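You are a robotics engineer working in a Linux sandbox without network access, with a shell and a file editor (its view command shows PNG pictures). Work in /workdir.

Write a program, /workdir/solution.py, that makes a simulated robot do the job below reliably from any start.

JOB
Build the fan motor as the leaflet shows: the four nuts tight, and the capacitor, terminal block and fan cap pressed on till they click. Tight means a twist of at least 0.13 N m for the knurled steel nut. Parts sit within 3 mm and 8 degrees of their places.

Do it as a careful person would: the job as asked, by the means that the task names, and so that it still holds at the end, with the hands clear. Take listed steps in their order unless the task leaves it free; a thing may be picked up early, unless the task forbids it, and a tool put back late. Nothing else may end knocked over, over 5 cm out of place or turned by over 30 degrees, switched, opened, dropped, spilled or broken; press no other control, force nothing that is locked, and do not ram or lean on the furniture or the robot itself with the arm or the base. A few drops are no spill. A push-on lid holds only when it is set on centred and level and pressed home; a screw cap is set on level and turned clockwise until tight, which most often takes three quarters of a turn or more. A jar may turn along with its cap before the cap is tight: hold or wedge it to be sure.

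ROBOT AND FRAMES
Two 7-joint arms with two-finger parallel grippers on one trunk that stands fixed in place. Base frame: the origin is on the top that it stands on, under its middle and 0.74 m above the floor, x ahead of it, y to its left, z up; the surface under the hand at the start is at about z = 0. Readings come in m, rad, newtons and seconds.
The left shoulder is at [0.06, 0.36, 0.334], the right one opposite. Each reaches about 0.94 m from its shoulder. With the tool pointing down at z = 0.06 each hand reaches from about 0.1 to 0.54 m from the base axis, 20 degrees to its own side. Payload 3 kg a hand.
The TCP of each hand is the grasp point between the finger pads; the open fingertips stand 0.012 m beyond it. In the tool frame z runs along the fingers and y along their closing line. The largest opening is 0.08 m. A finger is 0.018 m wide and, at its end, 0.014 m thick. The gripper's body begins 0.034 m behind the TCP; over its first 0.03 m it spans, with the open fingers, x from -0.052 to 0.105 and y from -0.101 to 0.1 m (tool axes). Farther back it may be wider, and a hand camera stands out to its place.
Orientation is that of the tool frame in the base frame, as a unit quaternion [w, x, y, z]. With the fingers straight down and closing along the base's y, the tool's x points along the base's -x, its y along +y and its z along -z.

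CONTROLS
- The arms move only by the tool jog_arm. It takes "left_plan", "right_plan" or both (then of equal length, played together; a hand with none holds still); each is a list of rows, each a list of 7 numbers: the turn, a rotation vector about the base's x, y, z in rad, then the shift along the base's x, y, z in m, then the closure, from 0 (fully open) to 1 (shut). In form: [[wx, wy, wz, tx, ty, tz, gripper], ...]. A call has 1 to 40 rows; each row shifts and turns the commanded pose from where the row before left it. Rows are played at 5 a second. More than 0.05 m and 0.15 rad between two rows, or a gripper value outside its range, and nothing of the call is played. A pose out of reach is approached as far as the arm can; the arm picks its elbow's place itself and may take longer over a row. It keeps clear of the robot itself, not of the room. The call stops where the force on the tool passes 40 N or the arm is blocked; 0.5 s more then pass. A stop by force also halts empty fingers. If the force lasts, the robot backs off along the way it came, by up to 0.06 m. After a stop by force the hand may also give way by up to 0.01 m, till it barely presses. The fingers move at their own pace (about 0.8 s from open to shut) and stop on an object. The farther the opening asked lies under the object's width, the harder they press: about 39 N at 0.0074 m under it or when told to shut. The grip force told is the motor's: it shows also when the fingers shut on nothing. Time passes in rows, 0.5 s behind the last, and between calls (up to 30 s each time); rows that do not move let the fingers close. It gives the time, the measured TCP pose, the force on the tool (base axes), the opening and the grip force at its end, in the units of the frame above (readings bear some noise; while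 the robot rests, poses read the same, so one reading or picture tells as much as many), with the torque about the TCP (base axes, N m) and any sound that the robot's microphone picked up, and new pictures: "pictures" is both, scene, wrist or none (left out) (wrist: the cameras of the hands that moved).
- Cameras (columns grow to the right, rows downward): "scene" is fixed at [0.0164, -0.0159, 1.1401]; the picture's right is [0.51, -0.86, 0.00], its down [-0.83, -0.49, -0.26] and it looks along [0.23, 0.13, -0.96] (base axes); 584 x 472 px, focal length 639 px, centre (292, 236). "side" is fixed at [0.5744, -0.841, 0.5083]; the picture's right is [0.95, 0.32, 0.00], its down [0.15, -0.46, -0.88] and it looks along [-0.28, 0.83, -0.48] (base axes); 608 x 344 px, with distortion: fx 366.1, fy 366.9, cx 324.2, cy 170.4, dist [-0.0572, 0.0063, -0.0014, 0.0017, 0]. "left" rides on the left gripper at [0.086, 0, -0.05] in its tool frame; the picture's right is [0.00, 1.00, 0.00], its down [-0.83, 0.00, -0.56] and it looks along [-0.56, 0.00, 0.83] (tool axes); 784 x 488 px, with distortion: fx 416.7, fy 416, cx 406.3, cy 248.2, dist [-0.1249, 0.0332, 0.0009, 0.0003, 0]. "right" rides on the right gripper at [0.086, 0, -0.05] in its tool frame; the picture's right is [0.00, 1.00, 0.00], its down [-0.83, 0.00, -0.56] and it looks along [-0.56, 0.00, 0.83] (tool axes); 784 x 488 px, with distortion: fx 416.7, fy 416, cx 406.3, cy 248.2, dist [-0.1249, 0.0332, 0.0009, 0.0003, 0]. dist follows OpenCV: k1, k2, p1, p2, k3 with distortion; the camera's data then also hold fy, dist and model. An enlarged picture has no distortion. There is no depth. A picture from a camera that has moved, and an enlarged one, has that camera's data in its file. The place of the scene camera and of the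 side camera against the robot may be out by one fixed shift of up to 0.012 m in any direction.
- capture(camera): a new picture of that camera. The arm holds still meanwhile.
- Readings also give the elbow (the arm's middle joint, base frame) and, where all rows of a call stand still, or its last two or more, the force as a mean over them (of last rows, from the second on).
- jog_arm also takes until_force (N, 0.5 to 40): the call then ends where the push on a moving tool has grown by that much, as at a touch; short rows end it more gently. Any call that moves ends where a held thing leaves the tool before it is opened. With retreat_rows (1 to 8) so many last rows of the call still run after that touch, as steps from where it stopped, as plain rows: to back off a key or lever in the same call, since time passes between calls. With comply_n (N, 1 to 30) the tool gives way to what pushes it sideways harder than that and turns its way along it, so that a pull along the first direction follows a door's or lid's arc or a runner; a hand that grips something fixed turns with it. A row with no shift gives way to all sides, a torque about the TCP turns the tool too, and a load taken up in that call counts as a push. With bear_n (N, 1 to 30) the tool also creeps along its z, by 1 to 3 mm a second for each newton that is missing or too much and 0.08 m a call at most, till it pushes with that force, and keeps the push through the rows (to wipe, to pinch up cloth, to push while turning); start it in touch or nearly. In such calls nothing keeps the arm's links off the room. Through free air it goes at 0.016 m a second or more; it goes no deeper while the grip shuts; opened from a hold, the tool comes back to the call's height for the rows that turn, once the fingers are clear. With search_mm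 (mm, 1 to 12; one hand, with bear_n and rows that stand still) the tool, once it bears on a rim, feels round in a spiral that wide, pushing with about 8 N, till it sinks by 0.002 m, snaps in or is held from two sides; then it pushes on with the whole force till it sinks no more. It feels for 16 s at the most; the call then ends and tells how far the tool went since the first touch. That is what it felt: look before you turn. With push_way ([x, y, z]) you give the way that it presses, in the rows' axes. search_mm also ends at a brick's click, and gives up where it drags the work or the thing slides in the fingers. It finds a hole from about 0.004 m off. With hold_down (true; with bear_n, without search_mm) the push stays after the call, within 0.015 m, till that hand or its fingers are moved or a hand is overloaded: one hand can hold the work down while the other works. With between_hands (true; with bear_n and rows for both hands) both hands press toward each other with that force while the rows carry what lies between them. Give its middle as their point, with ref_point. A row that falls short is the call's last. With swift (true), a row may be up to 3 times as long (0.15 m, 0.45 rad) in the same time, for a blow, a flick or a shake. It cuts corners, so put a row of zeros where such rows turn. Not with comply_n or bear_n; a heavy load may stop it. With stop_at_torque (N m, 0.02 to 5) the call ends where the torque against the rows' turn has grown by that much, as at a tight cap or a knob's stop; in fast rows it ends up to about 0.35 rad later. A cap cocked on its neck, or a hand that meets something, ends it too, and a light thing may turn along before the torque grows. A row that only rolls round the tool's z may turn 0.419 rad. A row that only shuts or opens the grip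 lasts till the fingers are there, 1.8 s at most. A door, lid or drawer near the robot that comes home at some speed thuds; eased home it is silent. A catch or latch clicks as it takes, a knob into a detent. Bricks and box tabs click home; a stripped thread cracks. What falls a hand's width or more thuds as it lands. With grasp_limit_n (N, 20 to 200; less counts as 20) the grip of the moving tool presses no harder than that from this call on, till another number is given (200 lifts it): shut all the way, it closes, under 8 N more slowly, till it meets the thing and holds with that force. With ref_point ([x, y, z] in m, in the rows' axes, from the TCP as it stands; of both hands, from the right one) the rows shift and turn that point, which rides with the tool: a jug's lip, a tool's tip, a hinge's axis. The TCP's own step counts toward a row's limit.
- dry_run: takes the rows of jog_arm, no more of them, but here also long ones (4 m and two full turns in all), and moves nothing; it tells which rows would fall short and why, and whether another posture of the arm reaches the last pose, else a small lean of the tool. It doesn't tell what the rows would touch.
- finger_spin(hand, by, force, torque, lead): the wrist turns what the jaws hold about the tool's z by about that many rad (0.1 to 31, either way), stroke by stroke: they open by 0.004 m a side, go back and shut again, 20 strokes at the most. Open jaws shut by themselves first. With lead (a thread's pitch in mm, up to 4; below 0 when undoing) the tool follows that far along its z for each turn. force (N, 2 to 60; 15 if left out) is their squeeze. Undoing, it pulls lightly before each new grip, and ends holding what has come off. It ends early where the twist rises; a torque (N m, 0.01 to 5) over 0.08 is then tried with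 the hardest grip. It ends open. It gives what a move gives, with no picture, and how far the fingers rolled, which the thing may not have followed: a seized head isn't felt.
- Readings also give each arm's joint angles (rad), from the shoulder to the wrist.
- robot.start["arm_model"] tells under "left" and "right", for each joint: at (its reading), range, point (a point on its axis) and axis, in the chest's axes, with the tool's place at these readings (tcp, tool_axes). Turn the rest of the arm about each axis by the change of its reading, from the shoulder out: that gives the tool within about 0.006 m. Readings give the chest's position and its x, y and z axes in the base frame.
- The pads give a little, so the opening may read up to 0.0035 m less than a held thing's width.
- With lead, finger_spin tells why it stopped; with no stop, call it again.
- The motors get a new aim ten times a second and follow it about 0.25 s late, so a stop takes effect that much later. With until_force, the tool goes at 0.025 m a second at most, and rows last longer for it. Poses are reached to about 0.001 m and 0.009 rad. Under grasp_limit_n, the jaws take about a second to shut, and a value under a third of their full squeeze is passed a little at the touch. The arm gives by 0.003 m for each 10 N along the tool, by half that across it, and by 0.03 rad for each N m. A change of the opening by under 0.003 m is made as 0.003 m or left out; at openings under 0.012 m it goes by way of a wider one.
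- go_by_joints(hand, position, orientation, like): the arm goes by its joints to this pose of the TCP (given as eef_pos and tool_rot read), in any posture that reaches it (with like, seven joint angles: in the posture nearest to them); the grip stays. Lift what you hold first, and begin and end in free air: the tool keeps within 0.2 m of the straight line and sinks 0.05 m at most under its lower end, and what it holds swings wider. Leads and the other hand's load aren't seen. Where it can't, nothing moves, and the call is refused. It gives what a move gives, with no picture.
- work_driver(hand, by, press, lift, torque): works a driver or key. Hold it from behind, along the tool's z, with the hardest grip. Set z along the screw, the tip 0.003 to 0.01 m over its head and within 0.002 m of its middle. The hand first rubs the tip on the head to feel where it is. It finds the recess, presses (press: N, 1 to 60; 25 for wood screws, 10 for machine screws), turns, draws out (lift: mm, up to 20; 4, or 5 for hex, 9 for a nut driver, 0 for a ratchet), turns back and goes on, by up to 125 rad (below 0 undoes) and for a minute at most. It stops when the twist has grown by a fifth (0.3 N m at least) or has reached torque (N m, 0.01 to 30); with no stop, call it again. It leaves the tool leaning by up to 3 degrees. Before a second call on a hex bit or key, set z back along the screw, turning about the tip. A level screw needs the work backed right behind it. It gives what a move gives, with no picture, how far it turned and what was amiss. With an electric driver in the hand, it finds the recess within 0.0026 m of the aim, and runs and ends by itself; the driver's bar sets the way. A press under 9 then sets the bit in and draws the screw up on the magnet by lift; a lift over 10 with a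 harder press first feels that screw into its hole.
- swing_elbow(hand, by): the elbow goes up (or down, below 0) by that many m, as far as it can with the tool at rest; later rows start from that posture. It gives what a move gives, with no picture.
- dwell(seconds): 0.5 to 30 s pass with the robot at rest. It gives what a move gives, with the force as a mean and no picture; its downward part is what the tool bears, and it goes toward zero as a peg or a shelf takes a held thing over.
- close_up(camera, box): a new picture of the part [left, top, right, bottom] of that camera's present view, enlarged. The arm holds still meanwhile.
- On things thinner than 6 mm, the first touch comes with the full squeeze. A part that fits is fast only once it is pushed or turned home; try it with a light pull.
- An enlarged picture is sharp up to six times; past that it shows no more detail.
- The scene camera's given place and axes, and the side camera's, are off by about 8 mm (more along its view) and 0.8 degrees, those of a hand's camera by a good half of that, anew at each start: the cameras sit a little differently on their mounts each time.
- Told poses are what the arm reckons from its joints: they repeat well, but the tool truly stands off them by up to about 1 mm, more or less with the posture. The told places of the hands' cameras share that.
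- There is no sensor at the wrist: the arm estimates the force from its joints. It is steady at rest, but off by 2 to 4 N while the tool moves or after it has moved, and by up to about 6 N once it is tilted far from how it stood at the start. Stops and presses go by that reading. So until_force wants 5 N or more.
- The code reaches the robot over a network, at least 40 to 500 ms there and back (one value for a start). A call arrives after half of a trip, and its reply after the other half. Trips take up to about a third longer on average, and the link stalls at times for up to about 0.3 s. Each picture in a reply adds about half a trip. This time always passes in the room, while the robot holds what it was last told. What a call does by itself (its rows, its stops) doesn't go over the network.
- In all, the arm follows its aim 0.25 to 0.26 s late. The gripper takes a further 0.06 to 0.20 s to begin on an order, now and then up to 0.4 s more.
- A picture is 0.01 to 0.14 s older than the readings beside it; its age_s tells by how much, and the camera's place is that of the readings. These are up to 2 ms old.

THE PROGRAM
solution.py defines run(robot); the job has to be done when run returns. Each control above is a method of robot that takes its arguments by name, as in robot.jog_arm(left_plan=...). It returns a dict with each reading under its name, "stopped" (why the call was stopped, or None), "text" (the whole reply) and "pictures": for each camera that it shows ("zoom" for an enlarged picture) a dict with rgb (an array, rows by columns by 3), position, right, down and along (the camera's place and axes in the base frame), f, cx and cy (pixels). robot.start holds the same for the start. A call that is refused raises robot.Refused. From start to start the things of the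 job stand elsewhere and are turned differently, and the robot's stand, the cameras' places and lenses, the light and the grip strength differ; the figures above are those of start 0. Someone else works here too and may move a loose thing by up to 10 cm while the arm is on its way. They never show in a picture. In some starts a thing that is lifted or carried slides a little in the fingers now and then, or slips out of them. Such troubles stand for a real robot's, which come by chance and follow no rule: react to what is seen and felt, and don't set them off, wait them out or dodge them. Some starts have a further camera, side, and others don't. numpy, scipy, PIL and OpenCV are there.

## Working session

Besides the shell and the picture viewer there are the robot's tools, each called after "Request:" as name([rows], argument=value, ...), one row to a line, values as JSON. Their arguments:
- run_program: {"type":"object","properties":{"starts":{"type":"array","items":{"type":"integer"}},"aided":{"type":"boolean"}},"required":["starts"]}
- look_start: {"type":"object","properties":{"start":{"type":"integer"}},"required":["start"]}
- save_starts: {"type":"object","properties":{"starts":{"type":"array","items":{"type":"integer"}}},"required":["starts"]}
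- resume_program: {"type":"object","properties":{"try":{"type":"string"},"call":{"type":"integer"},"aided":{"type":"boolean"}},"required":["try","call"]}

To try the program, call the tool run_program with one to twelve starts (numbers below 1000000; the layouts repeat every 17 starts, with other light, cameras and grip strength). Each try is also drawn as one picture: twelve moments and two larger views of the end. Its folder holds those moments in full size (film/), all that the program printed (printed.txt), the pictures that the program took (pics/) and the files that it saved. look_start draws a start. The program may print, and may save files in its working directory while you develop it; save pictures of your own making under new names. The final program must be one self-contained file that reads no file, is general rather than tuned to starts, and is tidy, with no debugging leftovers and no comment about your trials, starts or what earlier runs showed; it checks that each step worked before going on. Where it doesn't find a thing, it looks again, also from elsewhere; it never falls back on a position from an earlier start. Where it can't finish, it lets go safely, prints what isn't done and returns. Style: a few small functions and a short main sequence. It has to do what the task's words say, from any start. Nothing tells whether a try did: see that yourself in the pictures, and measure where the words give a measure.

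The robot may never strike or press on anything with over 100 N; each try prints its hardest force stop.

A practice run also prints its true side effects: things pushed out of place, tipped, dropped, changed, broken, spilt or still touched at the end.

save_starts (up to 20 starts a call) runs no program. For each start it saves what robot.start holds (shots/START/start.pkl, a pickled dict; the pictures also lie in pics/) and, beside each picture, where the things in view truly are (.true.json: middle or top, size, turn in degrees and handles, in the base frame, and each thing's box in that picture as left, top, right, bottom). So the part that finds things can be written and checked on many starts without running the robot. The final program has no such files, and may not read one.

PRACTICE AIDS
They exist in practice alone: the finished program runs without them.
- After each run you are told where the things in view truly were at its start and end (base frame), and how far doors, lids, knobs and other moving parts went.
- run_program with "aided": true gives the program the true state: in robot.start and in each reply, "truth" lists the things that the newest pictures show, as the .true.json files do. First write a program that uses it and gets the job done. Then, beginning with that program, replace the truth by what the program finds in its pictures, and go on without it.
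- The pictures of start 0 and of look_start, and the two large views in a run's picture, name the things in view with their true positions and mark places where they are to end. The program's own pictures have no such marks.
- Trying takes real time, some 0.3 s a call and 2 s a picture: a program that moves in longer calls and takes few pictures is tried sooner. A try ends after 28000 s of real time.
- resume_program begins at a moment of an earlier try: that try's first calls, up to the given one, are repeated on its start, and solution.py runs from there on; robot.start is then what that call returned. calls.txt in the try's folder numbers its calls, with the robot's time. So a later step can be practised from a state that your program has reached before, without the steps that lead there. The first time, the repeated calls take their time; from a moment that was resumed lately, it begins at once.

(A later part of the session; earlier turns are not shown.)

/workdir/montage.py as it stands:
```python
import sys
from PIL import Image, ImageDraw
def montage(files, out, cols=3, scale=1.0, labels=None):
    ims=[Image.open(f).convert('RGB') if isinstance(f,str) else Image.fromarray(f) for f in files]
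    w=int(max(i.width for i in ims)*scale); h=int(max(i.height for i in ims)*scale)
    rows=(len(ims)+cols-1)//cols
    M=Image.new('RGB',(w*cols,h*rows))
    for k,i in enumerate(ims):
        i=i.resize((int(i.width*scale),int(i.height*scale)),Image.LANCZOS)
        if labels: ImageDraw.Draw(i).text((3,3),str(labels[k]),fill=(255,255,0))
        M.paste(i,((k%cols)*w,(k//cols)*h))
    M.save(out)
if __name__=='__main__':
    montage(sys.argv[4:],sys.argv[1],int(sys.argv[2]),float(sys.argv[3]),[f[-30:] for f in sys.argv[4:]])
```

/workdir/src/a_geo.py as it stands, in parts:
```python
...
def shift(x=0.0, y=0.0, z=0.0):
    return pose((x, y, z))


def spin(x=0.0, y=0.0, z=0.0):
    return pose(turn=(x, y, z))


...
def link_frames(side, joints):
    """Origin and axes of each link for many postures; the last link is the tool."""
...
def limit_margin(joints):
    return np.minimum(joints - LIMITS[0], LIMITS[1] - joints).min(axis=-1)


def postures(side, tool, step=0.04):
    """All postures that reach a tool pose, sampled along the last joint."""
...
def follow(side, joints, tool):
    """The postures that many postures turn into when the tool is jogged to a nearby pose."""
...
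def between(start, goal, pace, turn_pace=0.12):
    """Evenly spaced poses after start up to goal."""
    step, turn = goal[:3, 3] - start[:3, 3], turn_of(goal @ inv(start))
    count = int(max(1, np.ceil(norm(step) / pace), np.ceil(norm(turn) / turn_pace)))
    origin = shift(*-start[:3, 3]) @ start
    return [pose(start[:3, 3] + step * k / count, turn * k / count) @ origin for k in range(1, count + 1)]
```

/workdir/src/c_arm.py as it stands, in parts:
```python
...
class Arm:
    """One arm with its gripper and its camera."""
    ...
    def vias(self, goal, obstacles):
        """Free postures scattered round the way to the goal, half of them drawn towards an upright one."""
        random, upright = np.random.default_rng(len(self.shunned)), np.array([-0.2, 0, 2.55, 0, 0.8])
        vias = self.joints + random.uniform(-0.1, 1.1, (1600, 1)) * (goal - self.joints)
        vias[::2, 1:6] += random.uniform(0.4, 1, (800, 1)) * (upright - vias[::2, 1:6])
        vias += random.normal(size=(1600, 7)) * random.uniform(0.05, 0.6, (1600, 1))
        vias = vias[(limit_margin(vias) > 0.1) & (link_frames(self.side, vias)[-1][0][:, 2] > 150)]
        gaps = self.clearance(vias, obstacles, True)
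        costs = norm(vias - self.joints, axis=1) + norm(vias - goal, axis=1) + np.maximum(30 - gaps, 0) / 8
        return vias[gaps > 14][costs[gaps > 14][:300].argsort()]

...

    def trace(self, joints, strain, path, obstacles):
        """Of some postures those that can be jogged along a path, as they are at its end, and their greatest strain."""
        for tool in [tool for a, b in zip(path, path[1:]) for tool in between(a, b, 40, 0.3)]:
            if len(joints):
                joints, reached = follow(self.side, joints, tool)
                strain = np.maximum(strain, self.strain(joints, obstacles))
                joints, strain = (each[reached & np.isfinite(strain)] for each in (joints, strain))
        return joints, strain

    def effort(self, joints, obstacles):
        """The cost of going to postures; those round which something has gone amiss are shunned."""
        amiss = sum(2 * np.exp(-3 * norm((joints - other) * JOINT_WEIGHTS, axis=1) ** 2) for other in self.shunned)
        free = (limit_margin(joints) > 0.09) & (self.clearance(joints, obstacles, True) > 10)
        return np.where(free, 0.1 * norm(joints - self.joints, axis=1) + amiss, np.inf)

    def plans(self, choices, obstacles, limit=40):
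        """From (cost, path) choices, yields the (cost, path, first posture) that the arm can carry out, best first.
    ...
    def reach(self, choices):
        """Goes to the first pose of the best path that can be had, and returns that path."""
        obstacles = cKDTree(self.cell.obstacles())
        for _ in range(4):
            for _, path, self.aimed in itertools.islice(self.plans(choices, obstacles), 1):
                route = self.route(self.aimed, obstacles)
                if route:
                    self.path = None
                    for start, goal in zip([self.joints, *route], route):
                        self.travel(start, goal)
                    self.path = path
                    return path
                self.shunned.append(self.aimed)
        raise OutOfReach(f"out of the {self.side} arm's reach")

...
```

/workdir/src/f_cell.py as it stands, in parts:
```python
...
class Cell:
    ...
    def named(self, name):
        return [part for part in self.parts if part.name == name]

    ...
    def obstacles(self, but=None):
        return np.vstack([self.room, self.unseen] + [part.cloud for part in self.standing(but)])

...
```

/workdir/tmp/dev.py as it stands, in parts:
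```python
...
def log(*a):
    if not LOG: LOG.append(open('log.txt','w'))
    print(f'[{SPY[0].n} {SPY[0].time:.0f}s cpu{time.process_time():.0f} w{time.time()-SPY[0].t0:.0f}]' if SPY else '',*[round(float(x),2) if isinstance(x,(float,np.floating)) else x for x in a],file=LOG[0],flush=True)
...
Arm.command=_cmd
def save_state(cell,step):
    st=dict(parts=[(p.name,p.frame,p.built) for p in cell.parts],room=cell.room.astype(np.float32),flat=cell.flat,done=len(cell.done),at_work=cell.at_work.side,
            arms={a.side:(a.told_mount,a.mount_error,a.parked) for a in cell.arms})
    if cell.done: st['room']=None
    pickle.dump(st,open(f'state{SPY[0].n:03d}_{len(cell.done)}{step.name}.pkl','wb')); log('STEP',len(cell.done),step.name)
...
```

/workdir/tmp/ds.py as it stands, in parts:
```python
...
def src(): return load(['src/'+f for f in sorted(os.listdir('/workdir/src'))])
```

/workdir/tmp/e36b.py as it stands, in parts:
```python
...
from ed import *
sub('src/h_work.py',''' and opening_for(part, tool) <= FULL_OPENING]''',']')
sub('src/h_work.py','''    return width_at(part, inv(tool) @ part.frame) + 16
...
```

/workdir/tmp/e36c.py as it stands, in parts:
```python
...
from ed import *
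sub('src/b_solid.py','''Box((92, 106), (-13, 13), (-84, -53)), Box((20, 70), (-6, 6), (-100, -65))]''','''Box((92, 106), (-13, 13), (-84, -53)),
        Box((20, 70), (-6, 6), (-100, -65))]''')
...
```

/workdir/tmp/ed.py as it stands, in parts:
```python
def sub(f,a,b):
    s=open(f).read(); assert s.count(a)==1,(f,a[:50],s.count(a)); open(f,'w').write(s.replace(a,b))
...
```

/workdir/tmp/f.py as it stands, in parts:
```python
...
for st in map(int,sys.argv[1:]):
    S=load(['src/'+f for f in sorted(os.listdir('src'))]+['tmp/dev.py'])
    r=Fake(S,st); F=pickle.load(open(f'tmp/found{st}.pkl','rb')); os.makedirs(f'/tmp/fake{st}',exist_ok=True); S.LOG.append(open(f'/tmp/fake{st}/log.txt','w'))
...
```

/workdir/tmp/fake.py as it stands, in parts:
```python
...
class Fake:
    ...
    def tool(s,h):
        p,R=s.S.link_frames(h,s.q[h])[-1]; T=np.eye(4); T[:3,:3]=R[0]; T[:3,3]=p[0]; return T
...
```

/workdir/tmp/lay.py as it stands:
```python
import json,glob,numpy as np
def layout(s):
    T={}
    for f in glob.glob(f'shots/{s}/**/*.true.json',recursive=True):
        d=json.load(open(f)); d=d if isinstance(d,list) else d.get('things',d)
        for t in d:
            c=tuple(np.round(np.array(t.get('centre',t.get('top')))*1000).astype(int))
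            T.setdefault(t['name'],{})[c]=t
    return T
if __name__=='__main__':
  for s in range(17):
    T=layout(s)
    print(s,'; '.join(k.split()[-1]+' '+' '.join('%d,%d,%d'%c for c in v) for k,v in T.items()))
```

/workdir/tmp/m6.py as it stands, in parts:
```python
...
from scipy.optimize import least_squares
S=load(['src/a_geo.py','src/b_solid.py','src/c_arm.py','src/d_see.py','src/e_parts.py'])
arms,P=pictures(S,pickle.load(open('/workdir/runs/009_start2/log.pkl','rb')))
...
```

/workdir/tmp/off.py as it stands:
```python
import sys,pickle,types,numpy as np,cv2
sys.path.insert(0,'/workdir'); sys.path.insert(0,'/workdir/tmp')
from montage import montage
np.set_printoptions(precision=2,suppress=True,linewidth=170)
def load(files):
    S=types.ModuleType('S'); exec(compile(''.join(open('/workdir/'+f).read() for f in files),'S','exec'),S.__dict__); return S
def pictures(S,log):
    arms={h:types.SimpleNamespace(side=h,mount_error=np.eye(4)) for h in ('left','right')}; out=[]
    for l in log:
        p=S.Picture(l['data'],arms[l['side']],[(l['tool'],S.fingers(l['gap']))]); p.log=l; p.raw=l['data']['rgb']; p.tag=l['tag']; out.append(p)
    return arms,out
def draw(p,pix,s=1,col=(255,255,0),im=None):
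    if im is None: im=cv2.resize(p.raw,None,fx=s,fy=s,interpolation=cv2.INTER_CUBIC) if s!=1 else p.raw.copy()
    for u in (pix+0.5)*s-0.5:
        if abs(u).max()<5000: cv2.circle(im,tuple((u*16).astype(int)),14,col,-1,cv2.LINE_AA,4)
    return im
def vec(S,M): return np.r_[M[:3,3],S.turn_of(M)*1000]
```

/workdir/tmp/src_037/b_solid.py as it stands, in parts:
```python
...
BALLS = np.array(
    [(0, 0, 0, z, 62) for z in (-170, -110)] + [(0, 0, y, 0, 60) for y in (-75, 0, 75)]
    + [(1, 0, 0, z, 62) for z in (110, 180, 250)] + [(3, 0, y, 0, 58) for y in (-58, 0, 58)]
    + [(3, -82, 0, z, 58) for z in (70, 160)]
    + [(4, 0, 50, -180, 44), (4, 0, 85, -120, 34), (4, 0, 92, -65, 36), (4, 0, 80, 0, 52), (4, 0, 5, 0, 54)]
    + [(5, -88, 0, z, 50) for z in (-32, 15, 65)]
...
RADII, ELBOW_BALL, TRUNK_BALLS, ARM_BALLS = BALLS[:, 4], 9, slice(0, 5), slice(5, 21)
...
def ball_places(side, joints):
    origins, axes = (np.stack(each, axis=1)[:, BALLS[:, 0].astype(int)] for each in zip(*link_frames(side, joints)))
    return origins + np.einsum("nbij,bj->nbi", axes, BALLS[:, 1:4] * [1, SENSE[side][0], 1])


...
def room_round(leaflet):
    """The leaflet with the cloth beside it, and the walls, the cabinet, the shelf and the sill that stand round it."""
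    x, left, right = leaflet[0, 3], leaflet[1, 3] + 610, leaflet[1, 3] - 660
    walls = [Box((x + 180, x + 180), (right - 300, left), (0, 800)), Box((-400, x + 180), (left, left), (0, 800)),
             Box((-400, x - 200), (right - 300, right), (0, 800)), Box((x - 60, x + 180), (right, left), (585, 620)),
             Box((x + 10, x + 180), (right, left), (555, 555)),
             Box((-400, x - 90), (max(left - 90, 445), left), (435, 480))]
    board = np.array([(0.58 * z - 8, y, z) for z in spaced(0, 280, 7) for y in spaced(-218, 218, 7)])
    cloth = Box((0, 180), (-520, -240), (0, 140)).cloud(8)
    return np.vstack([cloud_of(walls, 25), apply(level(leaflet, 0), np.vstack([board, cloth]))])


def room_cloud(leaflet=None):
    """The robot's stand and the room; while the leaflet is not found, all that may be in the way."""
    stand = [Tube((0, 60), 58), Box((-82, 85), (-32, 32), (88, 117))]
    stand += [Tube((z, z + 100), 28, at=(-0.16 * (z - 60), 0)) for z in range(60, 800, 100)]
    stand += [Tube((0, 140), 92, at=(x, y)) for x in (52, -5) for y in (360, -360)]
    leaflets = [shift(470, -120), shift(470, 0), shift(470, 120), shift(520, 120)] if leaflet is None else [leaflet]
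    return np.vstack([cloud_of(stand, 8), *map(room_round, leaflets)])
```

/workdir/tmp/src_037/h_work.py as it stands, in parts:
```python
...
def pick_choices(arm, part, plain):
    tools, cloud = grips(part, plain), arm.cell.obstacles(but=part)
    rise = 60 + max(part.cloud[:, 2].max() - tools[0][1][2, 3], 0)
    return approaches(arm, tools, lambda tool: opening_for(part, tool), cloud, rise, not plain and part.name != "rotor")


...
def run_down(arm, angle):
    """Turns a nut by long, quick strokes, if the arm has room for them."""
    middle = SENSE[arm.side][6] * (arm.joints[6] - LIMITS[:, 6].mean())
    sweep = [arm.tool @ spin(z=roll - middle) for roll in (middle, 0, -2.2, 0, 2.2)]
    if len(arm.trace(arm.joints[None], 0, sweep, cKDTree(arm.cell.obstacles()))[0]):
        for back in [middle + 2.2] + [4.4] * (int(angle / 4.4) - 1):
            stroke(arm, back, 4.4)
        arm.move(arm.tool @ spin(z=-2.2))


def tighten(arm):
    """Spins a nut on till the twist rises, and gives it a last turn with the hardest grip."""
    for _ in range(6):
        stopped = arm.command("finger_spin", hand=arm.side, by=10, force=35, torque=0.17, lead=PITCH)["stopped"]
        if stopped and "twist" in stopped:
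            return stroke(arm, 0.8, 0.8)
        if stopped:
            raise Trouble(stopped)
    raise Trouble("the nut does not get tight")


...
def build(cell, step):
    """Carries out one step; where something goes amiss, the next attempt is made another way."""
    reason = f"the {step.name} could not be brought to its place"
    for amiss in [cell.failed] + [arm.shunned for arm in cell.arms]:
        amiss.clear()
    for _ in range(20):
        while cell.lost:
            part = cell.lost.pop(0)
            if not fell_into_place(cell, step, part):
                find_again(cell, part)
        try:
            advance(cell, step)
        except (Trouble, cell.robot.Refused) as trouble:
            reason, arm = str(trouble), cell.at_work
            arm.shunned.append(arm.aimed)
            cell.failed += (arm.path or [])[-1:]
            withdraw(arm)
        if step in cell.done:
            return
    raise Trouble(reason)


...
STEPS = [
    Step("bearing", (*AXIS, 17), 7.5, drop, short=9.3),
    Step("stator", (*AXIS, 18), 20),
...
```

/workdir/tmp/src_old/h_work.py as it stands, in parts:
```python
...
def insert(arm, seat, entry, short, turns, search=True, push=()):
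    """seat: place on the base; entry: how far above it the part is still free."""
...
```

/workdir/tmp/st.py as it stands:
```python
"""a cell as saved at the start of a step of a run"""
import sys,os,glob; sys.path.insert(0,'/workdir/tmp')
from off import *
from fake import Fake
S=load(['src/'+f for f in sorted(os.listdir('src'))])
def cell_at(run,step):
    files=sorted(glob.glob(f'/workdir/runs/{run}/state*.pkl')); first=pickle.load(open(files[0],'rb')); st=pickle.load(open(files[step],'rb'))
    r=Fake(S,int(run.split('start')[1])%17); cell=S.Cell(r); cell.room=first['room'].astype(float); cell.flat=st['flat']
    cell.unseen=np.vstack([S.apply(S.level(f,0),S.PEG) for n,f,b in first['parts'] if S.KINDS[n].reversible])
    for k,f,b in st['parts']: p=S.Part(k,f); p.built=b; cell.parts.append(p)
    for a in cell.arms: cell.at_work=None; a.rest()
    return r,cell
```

View /workdir/tmp/m.png

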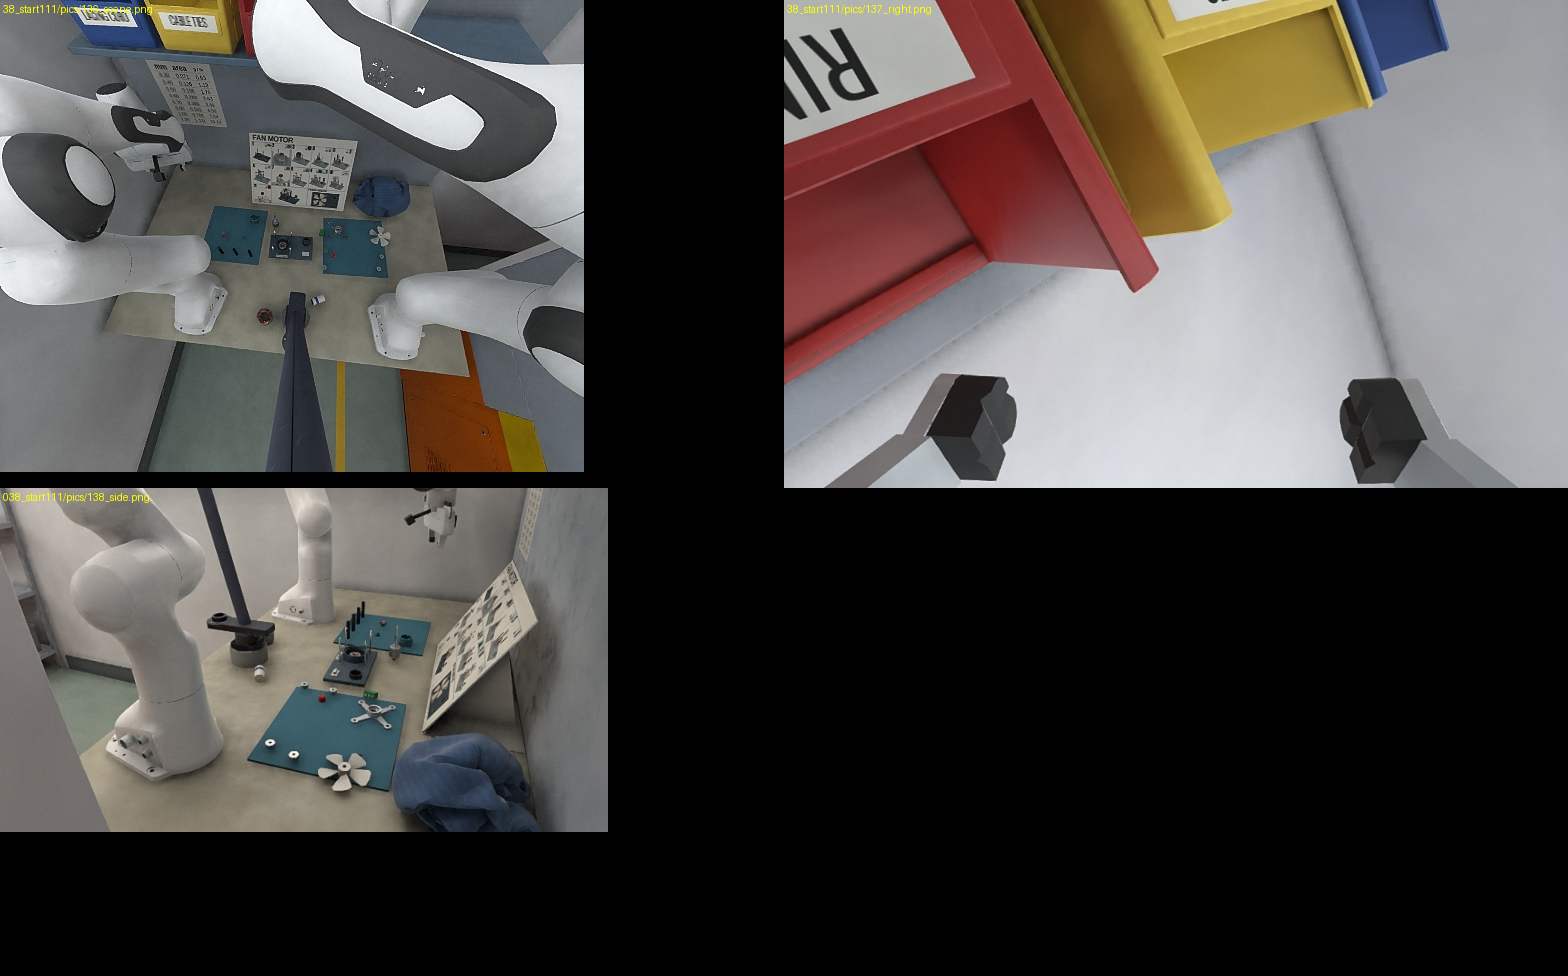

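```bash
cd /workdir; cat > tmp/t37.py <<'EOF'
import sys; sys.path.insert(0,'/workdir/tmp')
from ds import *
S=src(); np.set_printoptions(precision=0,suppress=True,linewidth=200)
q=np.array([-1.37,-0.56,1.04,2.81,0.26,1.66,-0.39]); tool=np.eye(4); (tool[:3,3],),(tool[:3,:3],)=S.link_frames('left',q)[-1]
room=S.room_cloud(S.shift(525.9,-29,6)@S.spin(y=-1.047)); T=S.cKDTree(room)
for z in (210,150,100,79,40):
    t=tool.copy(); t[2,3]=z; q=S.follow('left',np.atleast_2d(q),t)[0][0]; P=S.ball_places('left',q)[0]
    d,i=T.query(P); print(z,(q*100),'gaps',(d-S.RADII)[5:21])
    if z==79:
        for k in range(5,21): print('   ',k,S.BALLS[k],P[k],room[i[k]],d[k]-S.RADII[k])
q=np.array([0.187,-0.403,0.665,1.897,0.541,0.248,0.138]); P=S.ball_places('right',q)[0]; print(np.c_[P,S.RADII][14:])
EOF
python3 tmp/t37.py; ls runs/037_start118/film; python3 montage.py tmp/m.png 3 0.8 runs/037_start118/pics/000_{scene,left}.png runs/037_start118/film/0[3]*.png
```

```text
210 [-137.  -56.  104.  281.   26.  166.  -39.] gaps [127. 163. 159. 223. 195. 169. 207. 135. 150. 151. 124.  78.  15.  31.  47.  63.]
150 [-156.  -31.  124.  284.   22.  142.  -26.] gaps [103. 126. 165. 177. 203. 237. 150.  79. 107. 124. 118. 104.  55.  32.  47.  63.]
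100 [-192.   48.  132.  281.  -44.  132.   39.] gaps [ 22.  -6.  18. -49. -15.  25. -47. -51. -35.   9.  51.  88.  29.  32.  47.  63.]
79 [-178.   52.  116.  279.  -49.  126.   42.] gaps [ 16. -17.  11. -40. -32.   8. -42. -44. -38.  15.  63.  98.  27.  32.  48.  63.]
    5 [  1.   0.   0. 110.  62.] [ 49. 413. 430.] [ 43. 491. 435.] 16.270106525061323
    6 [  1.   0.   0. 180.  62.] [ 42. 447. 491.] [ 43. 491. 480.] -16.750894030242478
    7 [  1.   0.   0. 250.  62.] [ 35. 481. 551.] [ 43. 491. 480.] 10.538467999805675
    8 [  3.   0. -58.   0.  58.] [ 64. 597. 566.] [ 67. 581. 575.] -39.564745712869545
    9 [ 3.  0.  0.  0. 58.] [ 96. 556. 592.] [ 92. 581. 600.] -31.920772734019646
    10 [ 3.  0. 58.  0. 58.] [128. 516. 619.] [116. 581. 625.] 8.412045779783881
    11 [  3. -82.   0.  70.  58.] [183. 592. 540.] [190. 581. 550.] -41.6316704406886
    12 [  3. -82.   0. 160.  58.] [217. 567. 460.] [215. 581. 458.] -43.51227979240948
    13 [   4.    0.   50. -180.   44.] [241. 509. 438.] [239. 514. 435.] -38.02906166654002
    14 [   4.    0.   85. -120.   34.] [268. 460. 397.] [264. 491. 435.] 15.090656850411747
    15 [  4.   0.  92. -65.  36.] [290. 438. 351.] [288. 491. 435.] 63.13337534107916
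    16 [ 4.  0. 80.  0. 52.] [313. 432. 289.] [313. 581. 300.] 97.81021171275734
    17 [ 4.  0.  5.  0. 54.] [302. 501. 263.] [313. 581. 275.] 27.33320553908041
    18 [  5. -88.   0. -32.  50.] [382. 500. 214.] [386. 581. 225.] 32.06807642917765
    19 [  5. -88.   0.  15.  50.] [346. 485. 187.] [337. 581. 175.] 47.53101097271447
    20 [  5. -88.   0.  65.  50.] [308. 468. 159.] [313. 581. 150.] 62.96618890285947
40 [-160.   63.   93.  275.  -61.  119.   49.] gaps [  6. -35.  -4. -14. -45. -24. -17. -44.  -6.  43.  92.  91.  21.  31.  47.  63.]
[[ 96. -61. 754.  34.]
 [129. -16. 756.  36.]
 [182.  23. 753.  52.]
 [234. -26. 731.  54.]
 [251. -55. 818.  50.]
 [280. -20. 807.  50.]
 [311.  18. 795.  50.]
 [403.  28. 747.  40.]
 [380.  52. 762.  40.]
 [357.  75. 777.  40.]
 [334.  99. 792.  40.]
 [312. 122. 807.  40.]
 [316.  86. 698.  21.]
 [322.  71. 730.  24.]
 [383.  85. 801.  34.]
 [420.  91. 746.  22.]
 [393. 119. 764.  22.]
 [366. 146. 781.  22.]]
00_0s.png
01_36s.png
02_106s.png
03_192s.png
04_276s.png
05_397s.png
06_622s.png
07_858s.png
08_1093s.png
09_1278s.png
10_1576s.png
11_1814s.png
```

View /workdir/tmp/m.png

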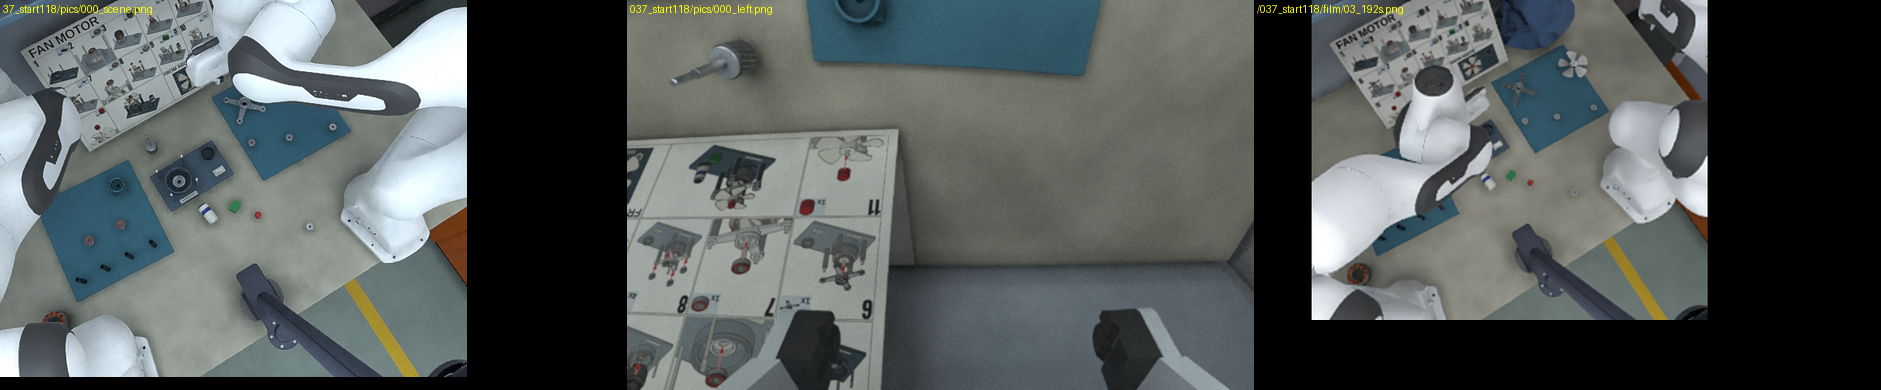

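```bash
cd /workdir; cat > tmp/t37.py <<'EOF'
import sys; sys.path.insert(0,'/workdir/tmp')
from ds import *
S=src(); np.set_printoptions(precision=0,suppress=True,linewidth=200)
q0=np.array([-1.37,-0.56,1.04,2.81,0.26,1.66,-0.39]); tool=np.eye(4); (tool[:3,3],),(tool[:3,:3],)=S.link_frames('left',q0)[-1]
room=S.room_cloud(S.shift(525.9,-29,6)@S.spin(y=-1.047)); T=S.cKDTree(room)
for step in (5,40):
  q=q0
  for z in range(210,35,-step):
    t=tool.copy(); t[2,3]=z; q=S.follow('left',np.atleast_2d(q),t)[0][0]; P=S.ball_places('left',q)[0]
    d,i=T.query(P)
    if z%20==10: print(step,z,(q*100),'gap',(d-S.RADII)[5:21].min().round(),P[9])
t=tool.copy()
for z in (210,130,80,40):
    t[2,3]=z; Q=S.postures('left',t); g=np.array([(T.query(P)[0]-S.RADII)[5:21].min() for P in S.ball_places('left',Q)]); ok=g>6
    print(z,len(Q),ok.sum()); print((Q[ok][::max(1,ok.sum()//5)]*100))
EOF
python3 tmp/t37.py
```

```text
5 210 [-137.  -56.  104.  281.   26.  166.  -39.] gap 15.0 [103. 216. 624.]
5 190 [-141.  -49.  109.  282.   26.  159.  -36.] gap 26.0 [114. 234. 630.]
5 170 [-147.  -41.  116.  283.   25.  150.  -31.] gap 31.0 [126. 257. 637.]
5 150 [-155.  -31.  123.  284.   22.  142.  -25.] gap 32.0 [137. 289. 643.]
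5 130 [-168.  -16.  133.  284.   13.  132.  -15.] gap 32.0 [143. 337. 649.]
5 110 [-179.   15.  133.  284.  -15.  125.   12.] gap -24.0 [123. 443. 643.]
5 90 [-167.   31.  113.  282.  -29.  122.   25.] gap -47.0 [122. 495. 625.]
5 70 [-158.   41.  100.  280.  -39.  118.   32.] gap -43.0 [128. 527. 606.]
5 50 [-151.   50.   90.  277.  -48.  115.   38.] gap -52.0 [137. 552. 587.]
40 210 [-137.  -56.  104.  281.   26.  166.  -39.] gap 15.0 [103. 216. 624.]
40 170 [-147.  -41.  116.  283.   25.  150.  -31.] gap 31.0 [126. 257. 637.]
40 130 [-169.  -17.  134.  284.   13.  132.  -15.] gap 32.0 [144. 335. 649.]
40 90 [-153.   24.  103.  282.  -22.  120.   18.] gap -39.0 [135. 472. 631.]
40 50 [-145.   46.   85.  278.  -43.  113.   35.] gap -52.0 [145. 541. 592.]
210 120 52
[[ 141.  170. -162.  270.   66.  221. -128.]
 [ 148.  116. -173.  276.   54.  191.  -88.]
 [ 168.   66. -199.  280.   32.  169.  -48.]
 [-171. -149.  149.  273.   63.  208. -112.]
 [-161.  -95.  134.  278.   46.  181.  -72.]
 [-127.  -49.   93.  281.   21.  164.  -32.]]
130 115 59
[[ 143.  167. -139.  271.   92.  213. -116.]
 [ 134.   91. -147.  279.   65.  161.  -72.]
 [ 135.   32. -165.  284.   26.  135.  -28.]
 [-175. -138.  172.  274.   85.  192. -100.]
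 [-182.  -68.  163.  281.   52.  149.  -56.]
 [-161.  -13.  125.  284.   10.  132.  -12.]]
80 108 51
[[ 143.  171. -125.  268.  109.  212. -112.]
 [ 117.   90. -124.  276.   76.  149.  -72.]
 [  81.   37. -107.  281.   34.  120.  -32.]
 [-182. -135.  188.  271.   97.  182.  -96.]
 [-208.  -66.  193.  278.   60.  134.  -56.]
 [-271.  -22.  237.  282.   16.  115.  -16.]]
40 97 43
[[ 137.  161. -115.  265.  117.  199. -104.]
 [ 102.   91. -106.  272.   83.  139.  -72.]
 [  60.   51.  -81.  276.   46.  111.  -40.]
 [-182. -150.  200.  266.  113.  189. -100.]
 [-216.  -85.  210.  272.   78.  134.  -68.]
 [-261.  -48.  238.  277.   41.  109.  -36.]]
```

```bash
cd /workdir; cat > tmp/e39.py <<'EOF'
import sys; sys.path.insert(0,'tmp')
from ed import *
sub('src/c_arm.py','''        for _ in range(4):
            for _, path, self.aimed in itertools.islice(self.plans(choices, obstacles), 1):
                route = self.route(self.aimed, obstacles)
''','''        for _ in range(6):
            for _, path, self.aimed in itertools.islice(self.plans(choices, obstacles), 1):
                route = self.can_jog(self.aimed, path, obstacles) and self.route(self.aimed, obstacles)
''')
sub('src/c_arm.py','''    def trace(self, joints, strain, path, obstacles):''','''    def trace(self, joints, strain, path, obstacles, pace=40):''')
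sub('src/c_arm.py','between(a, b, 40, 0.3)','between(a, b, pace, 0.3)')
sub('src/c_arm.py','''    def effort(self, joints, obstacles):''','''    def can_jog(self, joints, path, obstacles):
        """Whether the arm keeps clear when it is jogged along a path from a posture."""
        return len(self.trace(joints[None], 0, path, obstacles, 10)[0]) > 0

    def effort(self, joints, obstacles):''')
sub('src/h_work.py','if len(arm.trace(arm.joints[None], 0, sweep, cKDTree(arm.cell.obstacles()))[0]):','if arm.can_jog(arm.joints, sweep, cKDTree(arm.cell.obstacles())):')
sub('src/c_arm.py','''        vias = vias[(limit_margin(vias) > 0.1) & (link_frames(self.side, vias)[-1][0][:, 2] > 150)]
''','''        heights = link_frames(self.side, vias)[-1][0][:, 2]
        vias = vias[(limit_margin(vias) > 0.1) & (heights > 150) & (heights < 700)]
''')
sub('src/b_solid.py','(right, left), (585, 620))','(right, left), (585, 950))')
sub('src/b_solid.py','the cabinet, the shelf and the sill that stand round it','the cabinet, the laden shelf and the sill round it')
sub('src/h_work.py','short=9.3','short=10')
sub('tmp/dev.py','def save_state(','''def _cj(self,j,path,o,_c=Arm.can_jog):
    r=_c(self,j,path,o)
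    if not r: log('  cannot jog',self.side,j,path[-1][:3,3],sys._getframe(1).f_code.co_name)
    return r
Arm.can_jog=_cj
def save_state(''')
EOF
python3 tmp/e39.py; export OMP_NUM_THREADS=1
(python3 tmp/f.py 0 2 4 6 8 10 12 > tmp/a.txt 2>&1; echo done >> tmp/a.txt) & python3 tmp/f.py 1 3 5 7 9 11 13 15 > tmp/b.txt 2>&1; wait; cat tmp/a.txt tmp/b.txt; grep -c "cannot jog" /tmp/fake*/log.txt | tr '\n' ' '
```

```text
Still running in the background as job /tmp/bash_jobs.1000/861dbbd4e779 (pid 12542).
```

```bash
cd /workdir; cat tmp/a.txt tmp/b.txt; grep -c "cannot jog" /tmp/fake*/log.txt | tr '\n' ' '; ps aux | grep f.py | head
```

```text
0 The fan motor is built.
calls 524 cpu 178 | 
   hops 110 180s
2 The fan motor is built.
calls 507 cpu 314 | 
   hops 123 137s
4 The fan motor is built.
calls 548 cpu 561 | 
   hops 119 249s
6 The fan motor is built.
calls 568 cpu 783 | 
   hops 139 224s
8 The fan motor is built.
calls 538 cpu 999 | 
   hops 109 220s
1 The fan motor is built.
calls 569 cpu 291 | 
   hops 126 293s
3 The fan motor is built.
calls 529 cpu 487 | 
   hops 129 198s
5 The fan motor is built.
calls 538 cpu 653 | 
   hops 109 167s
7 The fan motor is built.
calls 589 cpu 943 | 
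   hops 130 294s
9 The fan motor is built.
calls 570 cpu 1168 | 
   hops 142 228s
agent    12767  0.0  0.0   4320  2660 ?        S    05:39   0:00 grep f.py
```

```bash
cd /workdir; grep -h -A1 "cannot jog" /tmp/fake{4,7,9}/log.txt | cut -c1-190; grep -h TROUBLE /tmp/fake*/log.txt | cut -c1-150 | head; cat > tmp/t38.py <<'EOF'
import sys; sys.path.insert(0,'/workdir/tmp')
from st import *
np.set_printoptions(precision=2,suppress=True,linewidth=200)
r,cell=cell_at('037_start118',1); arm=cell.arms[0]; part=cell.named('stator')[0]; T=S.cKDTree(cell.obstacles())
ch=S.pick_choices(arm,part,False)
import itertools
for c,path,q in itertools.islice(arm.plans(ch,T),5): print(round(c,2),q,path[-1][:3,3],arm.can_jog(q,path,T))
p=arm.reach(ch); print(arm.joints,len(arm.shunned),p[0][:3,3])
EOF
OMP_NUM_THREADS=1 python3 tmp/t38.py
```

```text
[399 0s cpu495 w183]   cannot jog right [-0.25 -0.95  1.86  2.17  0.55  1.02  1.73] [113.49 125.88  19.38] reach
[399 0s cpu499 w187]   cannot jog right [ 1.93 -0.21 -0.51  2.73 -0.67  0.34 -2.2 ] [118.4  120.28  19.4 ] reach
[399 0s cpu499 w187]   cannot jog right [-0.25 -0.95  1.86  2.17  0.55  1.02  1.73] [113.49 125.88  19.38] reach
[401 0s cpu500 w188] PICK right block [119.65 122.66   9.87] top [ 97.15  79.64 210.  ] tool [  118.4    120.28    19.4  -2511.64 -1520.84  -428.22] slant [0. 0. 0.] [ 1.37 -0.2   0.1   2.76
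--
[69 0s cpu666 w13]   cannot jog right [-0.6   0.31  1.97  2.55 -0.42  0.76 -1.44] [135.79  73.    73.52] reach
[72 0s cpu666 w14] PICK right rotor [135.79  73.    50.02] top [135.79  73.   210.  ] tool [  135.79    73.      73.52  1993.01 -2428.48     0.  ] slant [0. 0. 0.] [-0.4   0.54  1.78  2.53 -
--
[472 0s cpu905 w256]   cannot jog right [ 2.37  0.2  -0.98  2.32 -0.56  0.7   1.83] [259.33 105.    17.  ] reach
[472 0s cpu905 w256]   cannot jog right [-0.67 -0.17  2.03  2.47 -0.67  0.6   1.94] [259.33 105.    17.  ] reach
[472 0s cpu905 w256]   cannot jog right [ 2.47  0.17 -1.11  2.47 -0.67  0.6   1.94] [259.33 105.    17.  ] reach
[472 0s cpu905 w256]   cannot jog right [-0.78 -0.2   2.17  2.32 -0.56  0.7   1.83] [259.33 105.    17.  ] reach
[475 0s cpu906 w256] PICK right capacitor [272.83 105.    10.41] top [260.61 150.96 115.  ] tool [ 259.33  105.     17.     -0.   2621.59    0.  ] slant [0. 0. 0.] [ 2.07  0.48 -0.79  2.3  -
--
[517 0s cpu918 w269]   cannot jog right [-1.79 -0.81  1.01  2.86  0.83  0.98 -1.5 ] [ 230.85 -575.08   22.  ] reach
[521 0s cpu920 w272] PICK right fan [ 230.85 -575.08    7.  ] top [ 261.95 -614.23  210.  ] tool [ 230.85 -575.08   22.   3126.47  307.93   -0.  ] slant [0. 0. 0.] [ 1.32  0.85 -2.1   2.86  
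--
[67 0s cpu966 w23]   cannot jog right [-0.06  0.62  1.52  2.48 -0.86  0.5  -0.05] [ 31.9  181.02  38.11] reach
[71 0s cpu967 w24] PICK right stator [ 34.31 177.41  20.76] top [ 72.73 138.98 210.  ] tool [   32.79   178.93    38.6  -1020.87 -2464.6   -260.67] slant [0. 0. 0.] [ 1.33 -0.03  0.2   2.52 
--
[449 0s cpu1138 w197]   cannot jog left [-0.99  0.35  2.06  2.6  -0.45  0.76 -3.24] [250.93 -17.68  36.8 ] reach
[454 0s cpu1138 w198]   held block gap 14.8 [ -0.  -0. -22.  -0.   0.  -0.] change [ 0. -0.  0.  0.  0. -0.]
[93 0s cpu32 w31] TROUBLE out of the right arm's reach in build advance take_part reach
[93 0s cpu32 w32] TROUBLE out of the right arm's reach in build advance take_part reach
[104 0s cpu335 w22] TROUBLE out of the right arm's reach in build advance take_part reach
6.99 [-1.38 -0.58  1.06  2.81  0.27  1.67 -0.4 ] [200.14 422.72  38.58] False
7.25 [ 0.59 -0.13 -1.02  2.68 -0.09  1.5   0.08] [200.14 422.72  38.58] True
7.32 [-0.06 -0.18  0.17  2.62 -0.18  1.47 -0.2 ] [197.85 419.99  39.2 ] True
7.38 [-1.47 -0.45  1.16  2.83  0.27  1.53 -0.34] [200.14 422.72  38.58] False
7.39 [ 1.37  0.82 -1.72  2.64  0.42  1.77 -0.64] [200.14 422.72  38.58] True
[ 0.59 -0.13 -1.02  2.68 -0.09  1.5   0.08] 1 [245.78 443.14 175.  ]
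```

```bash
cd /workdir; while ! grep -q done tmp/a.txt || pgrep -f "tmp/f.py" >/dev/null; do sleep 5; [ $SECONDS -gt 540 ] && break; done; grep -A1 "^1[0-9] " tmp/a.txt tmp/b.txt | cut -c1-150
python3 - <<'EOF'
import sys; sys.path.insert(0,'tmp')
from ed import *
sub('src/h_work.py','''            reason, arm = str(trouble), cell.at_work
''','''            reason, arm = str(trouble), cell.at_work
            print(f"Setback with the {step.name}: {reason}.")
''')
EOF
awk 'length>120 {print FILENAME":"FNR}' src/*.py; cat src/*.py > solution.py; python3 -m py_compile solution.py; rm -rf tmp/src_039; cp -r src tmp/src_039; grep -n "open(\|truth\|pickle\|import " solution.py; wc -l solution.py
```

```text
2:import heapq
3:import itertools
4:from dataclasses import dataclass, replace
6:import cv2
7:import numpy as np
8:from scipy.spatial import cKDTree
9:from scipy.spatial.distance import cdist
10:from scipy.spatial.transform import Rotation
1830 solution.py
```

```bash
cd /workdir; for i in $(seq 110); do [ -f /tmp/bash_jobs.1000/861dbbd4e779/rc ] && break; sleep 5; done; grep -A1 "^1[0-9] " tmp/a.txt tmp/b.txt | cut -c1-150; grep -c TROUBLE /tmp/fake1[0-5]/log.txt | tr '\n' ' '
```

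```text
tmp/a.txt:10 The fan motor is built.
tmp/a.txt-calls 551 cpu 1244 | 
--
tmp/a.txt:12 The fan motor is built.
tmp/a.txt-calls 571 cpu 1470 | 
--
tmp/b.txt:11 The fan motor is built.
tmp/b.txt-calls 542 cpu 1427 | 
--
tmp/b.txt:13 The fan motor is built.
tmp/b.txt-calls 565 cpu 1658 | 
/tmp/fake10/log.txt:0 /tmp/fake11/log.txt:0 /tmp/fake12/log.txt:0 /tmp/fake13/log.txt:0 /tmp/fake15/log.txt:0 
```

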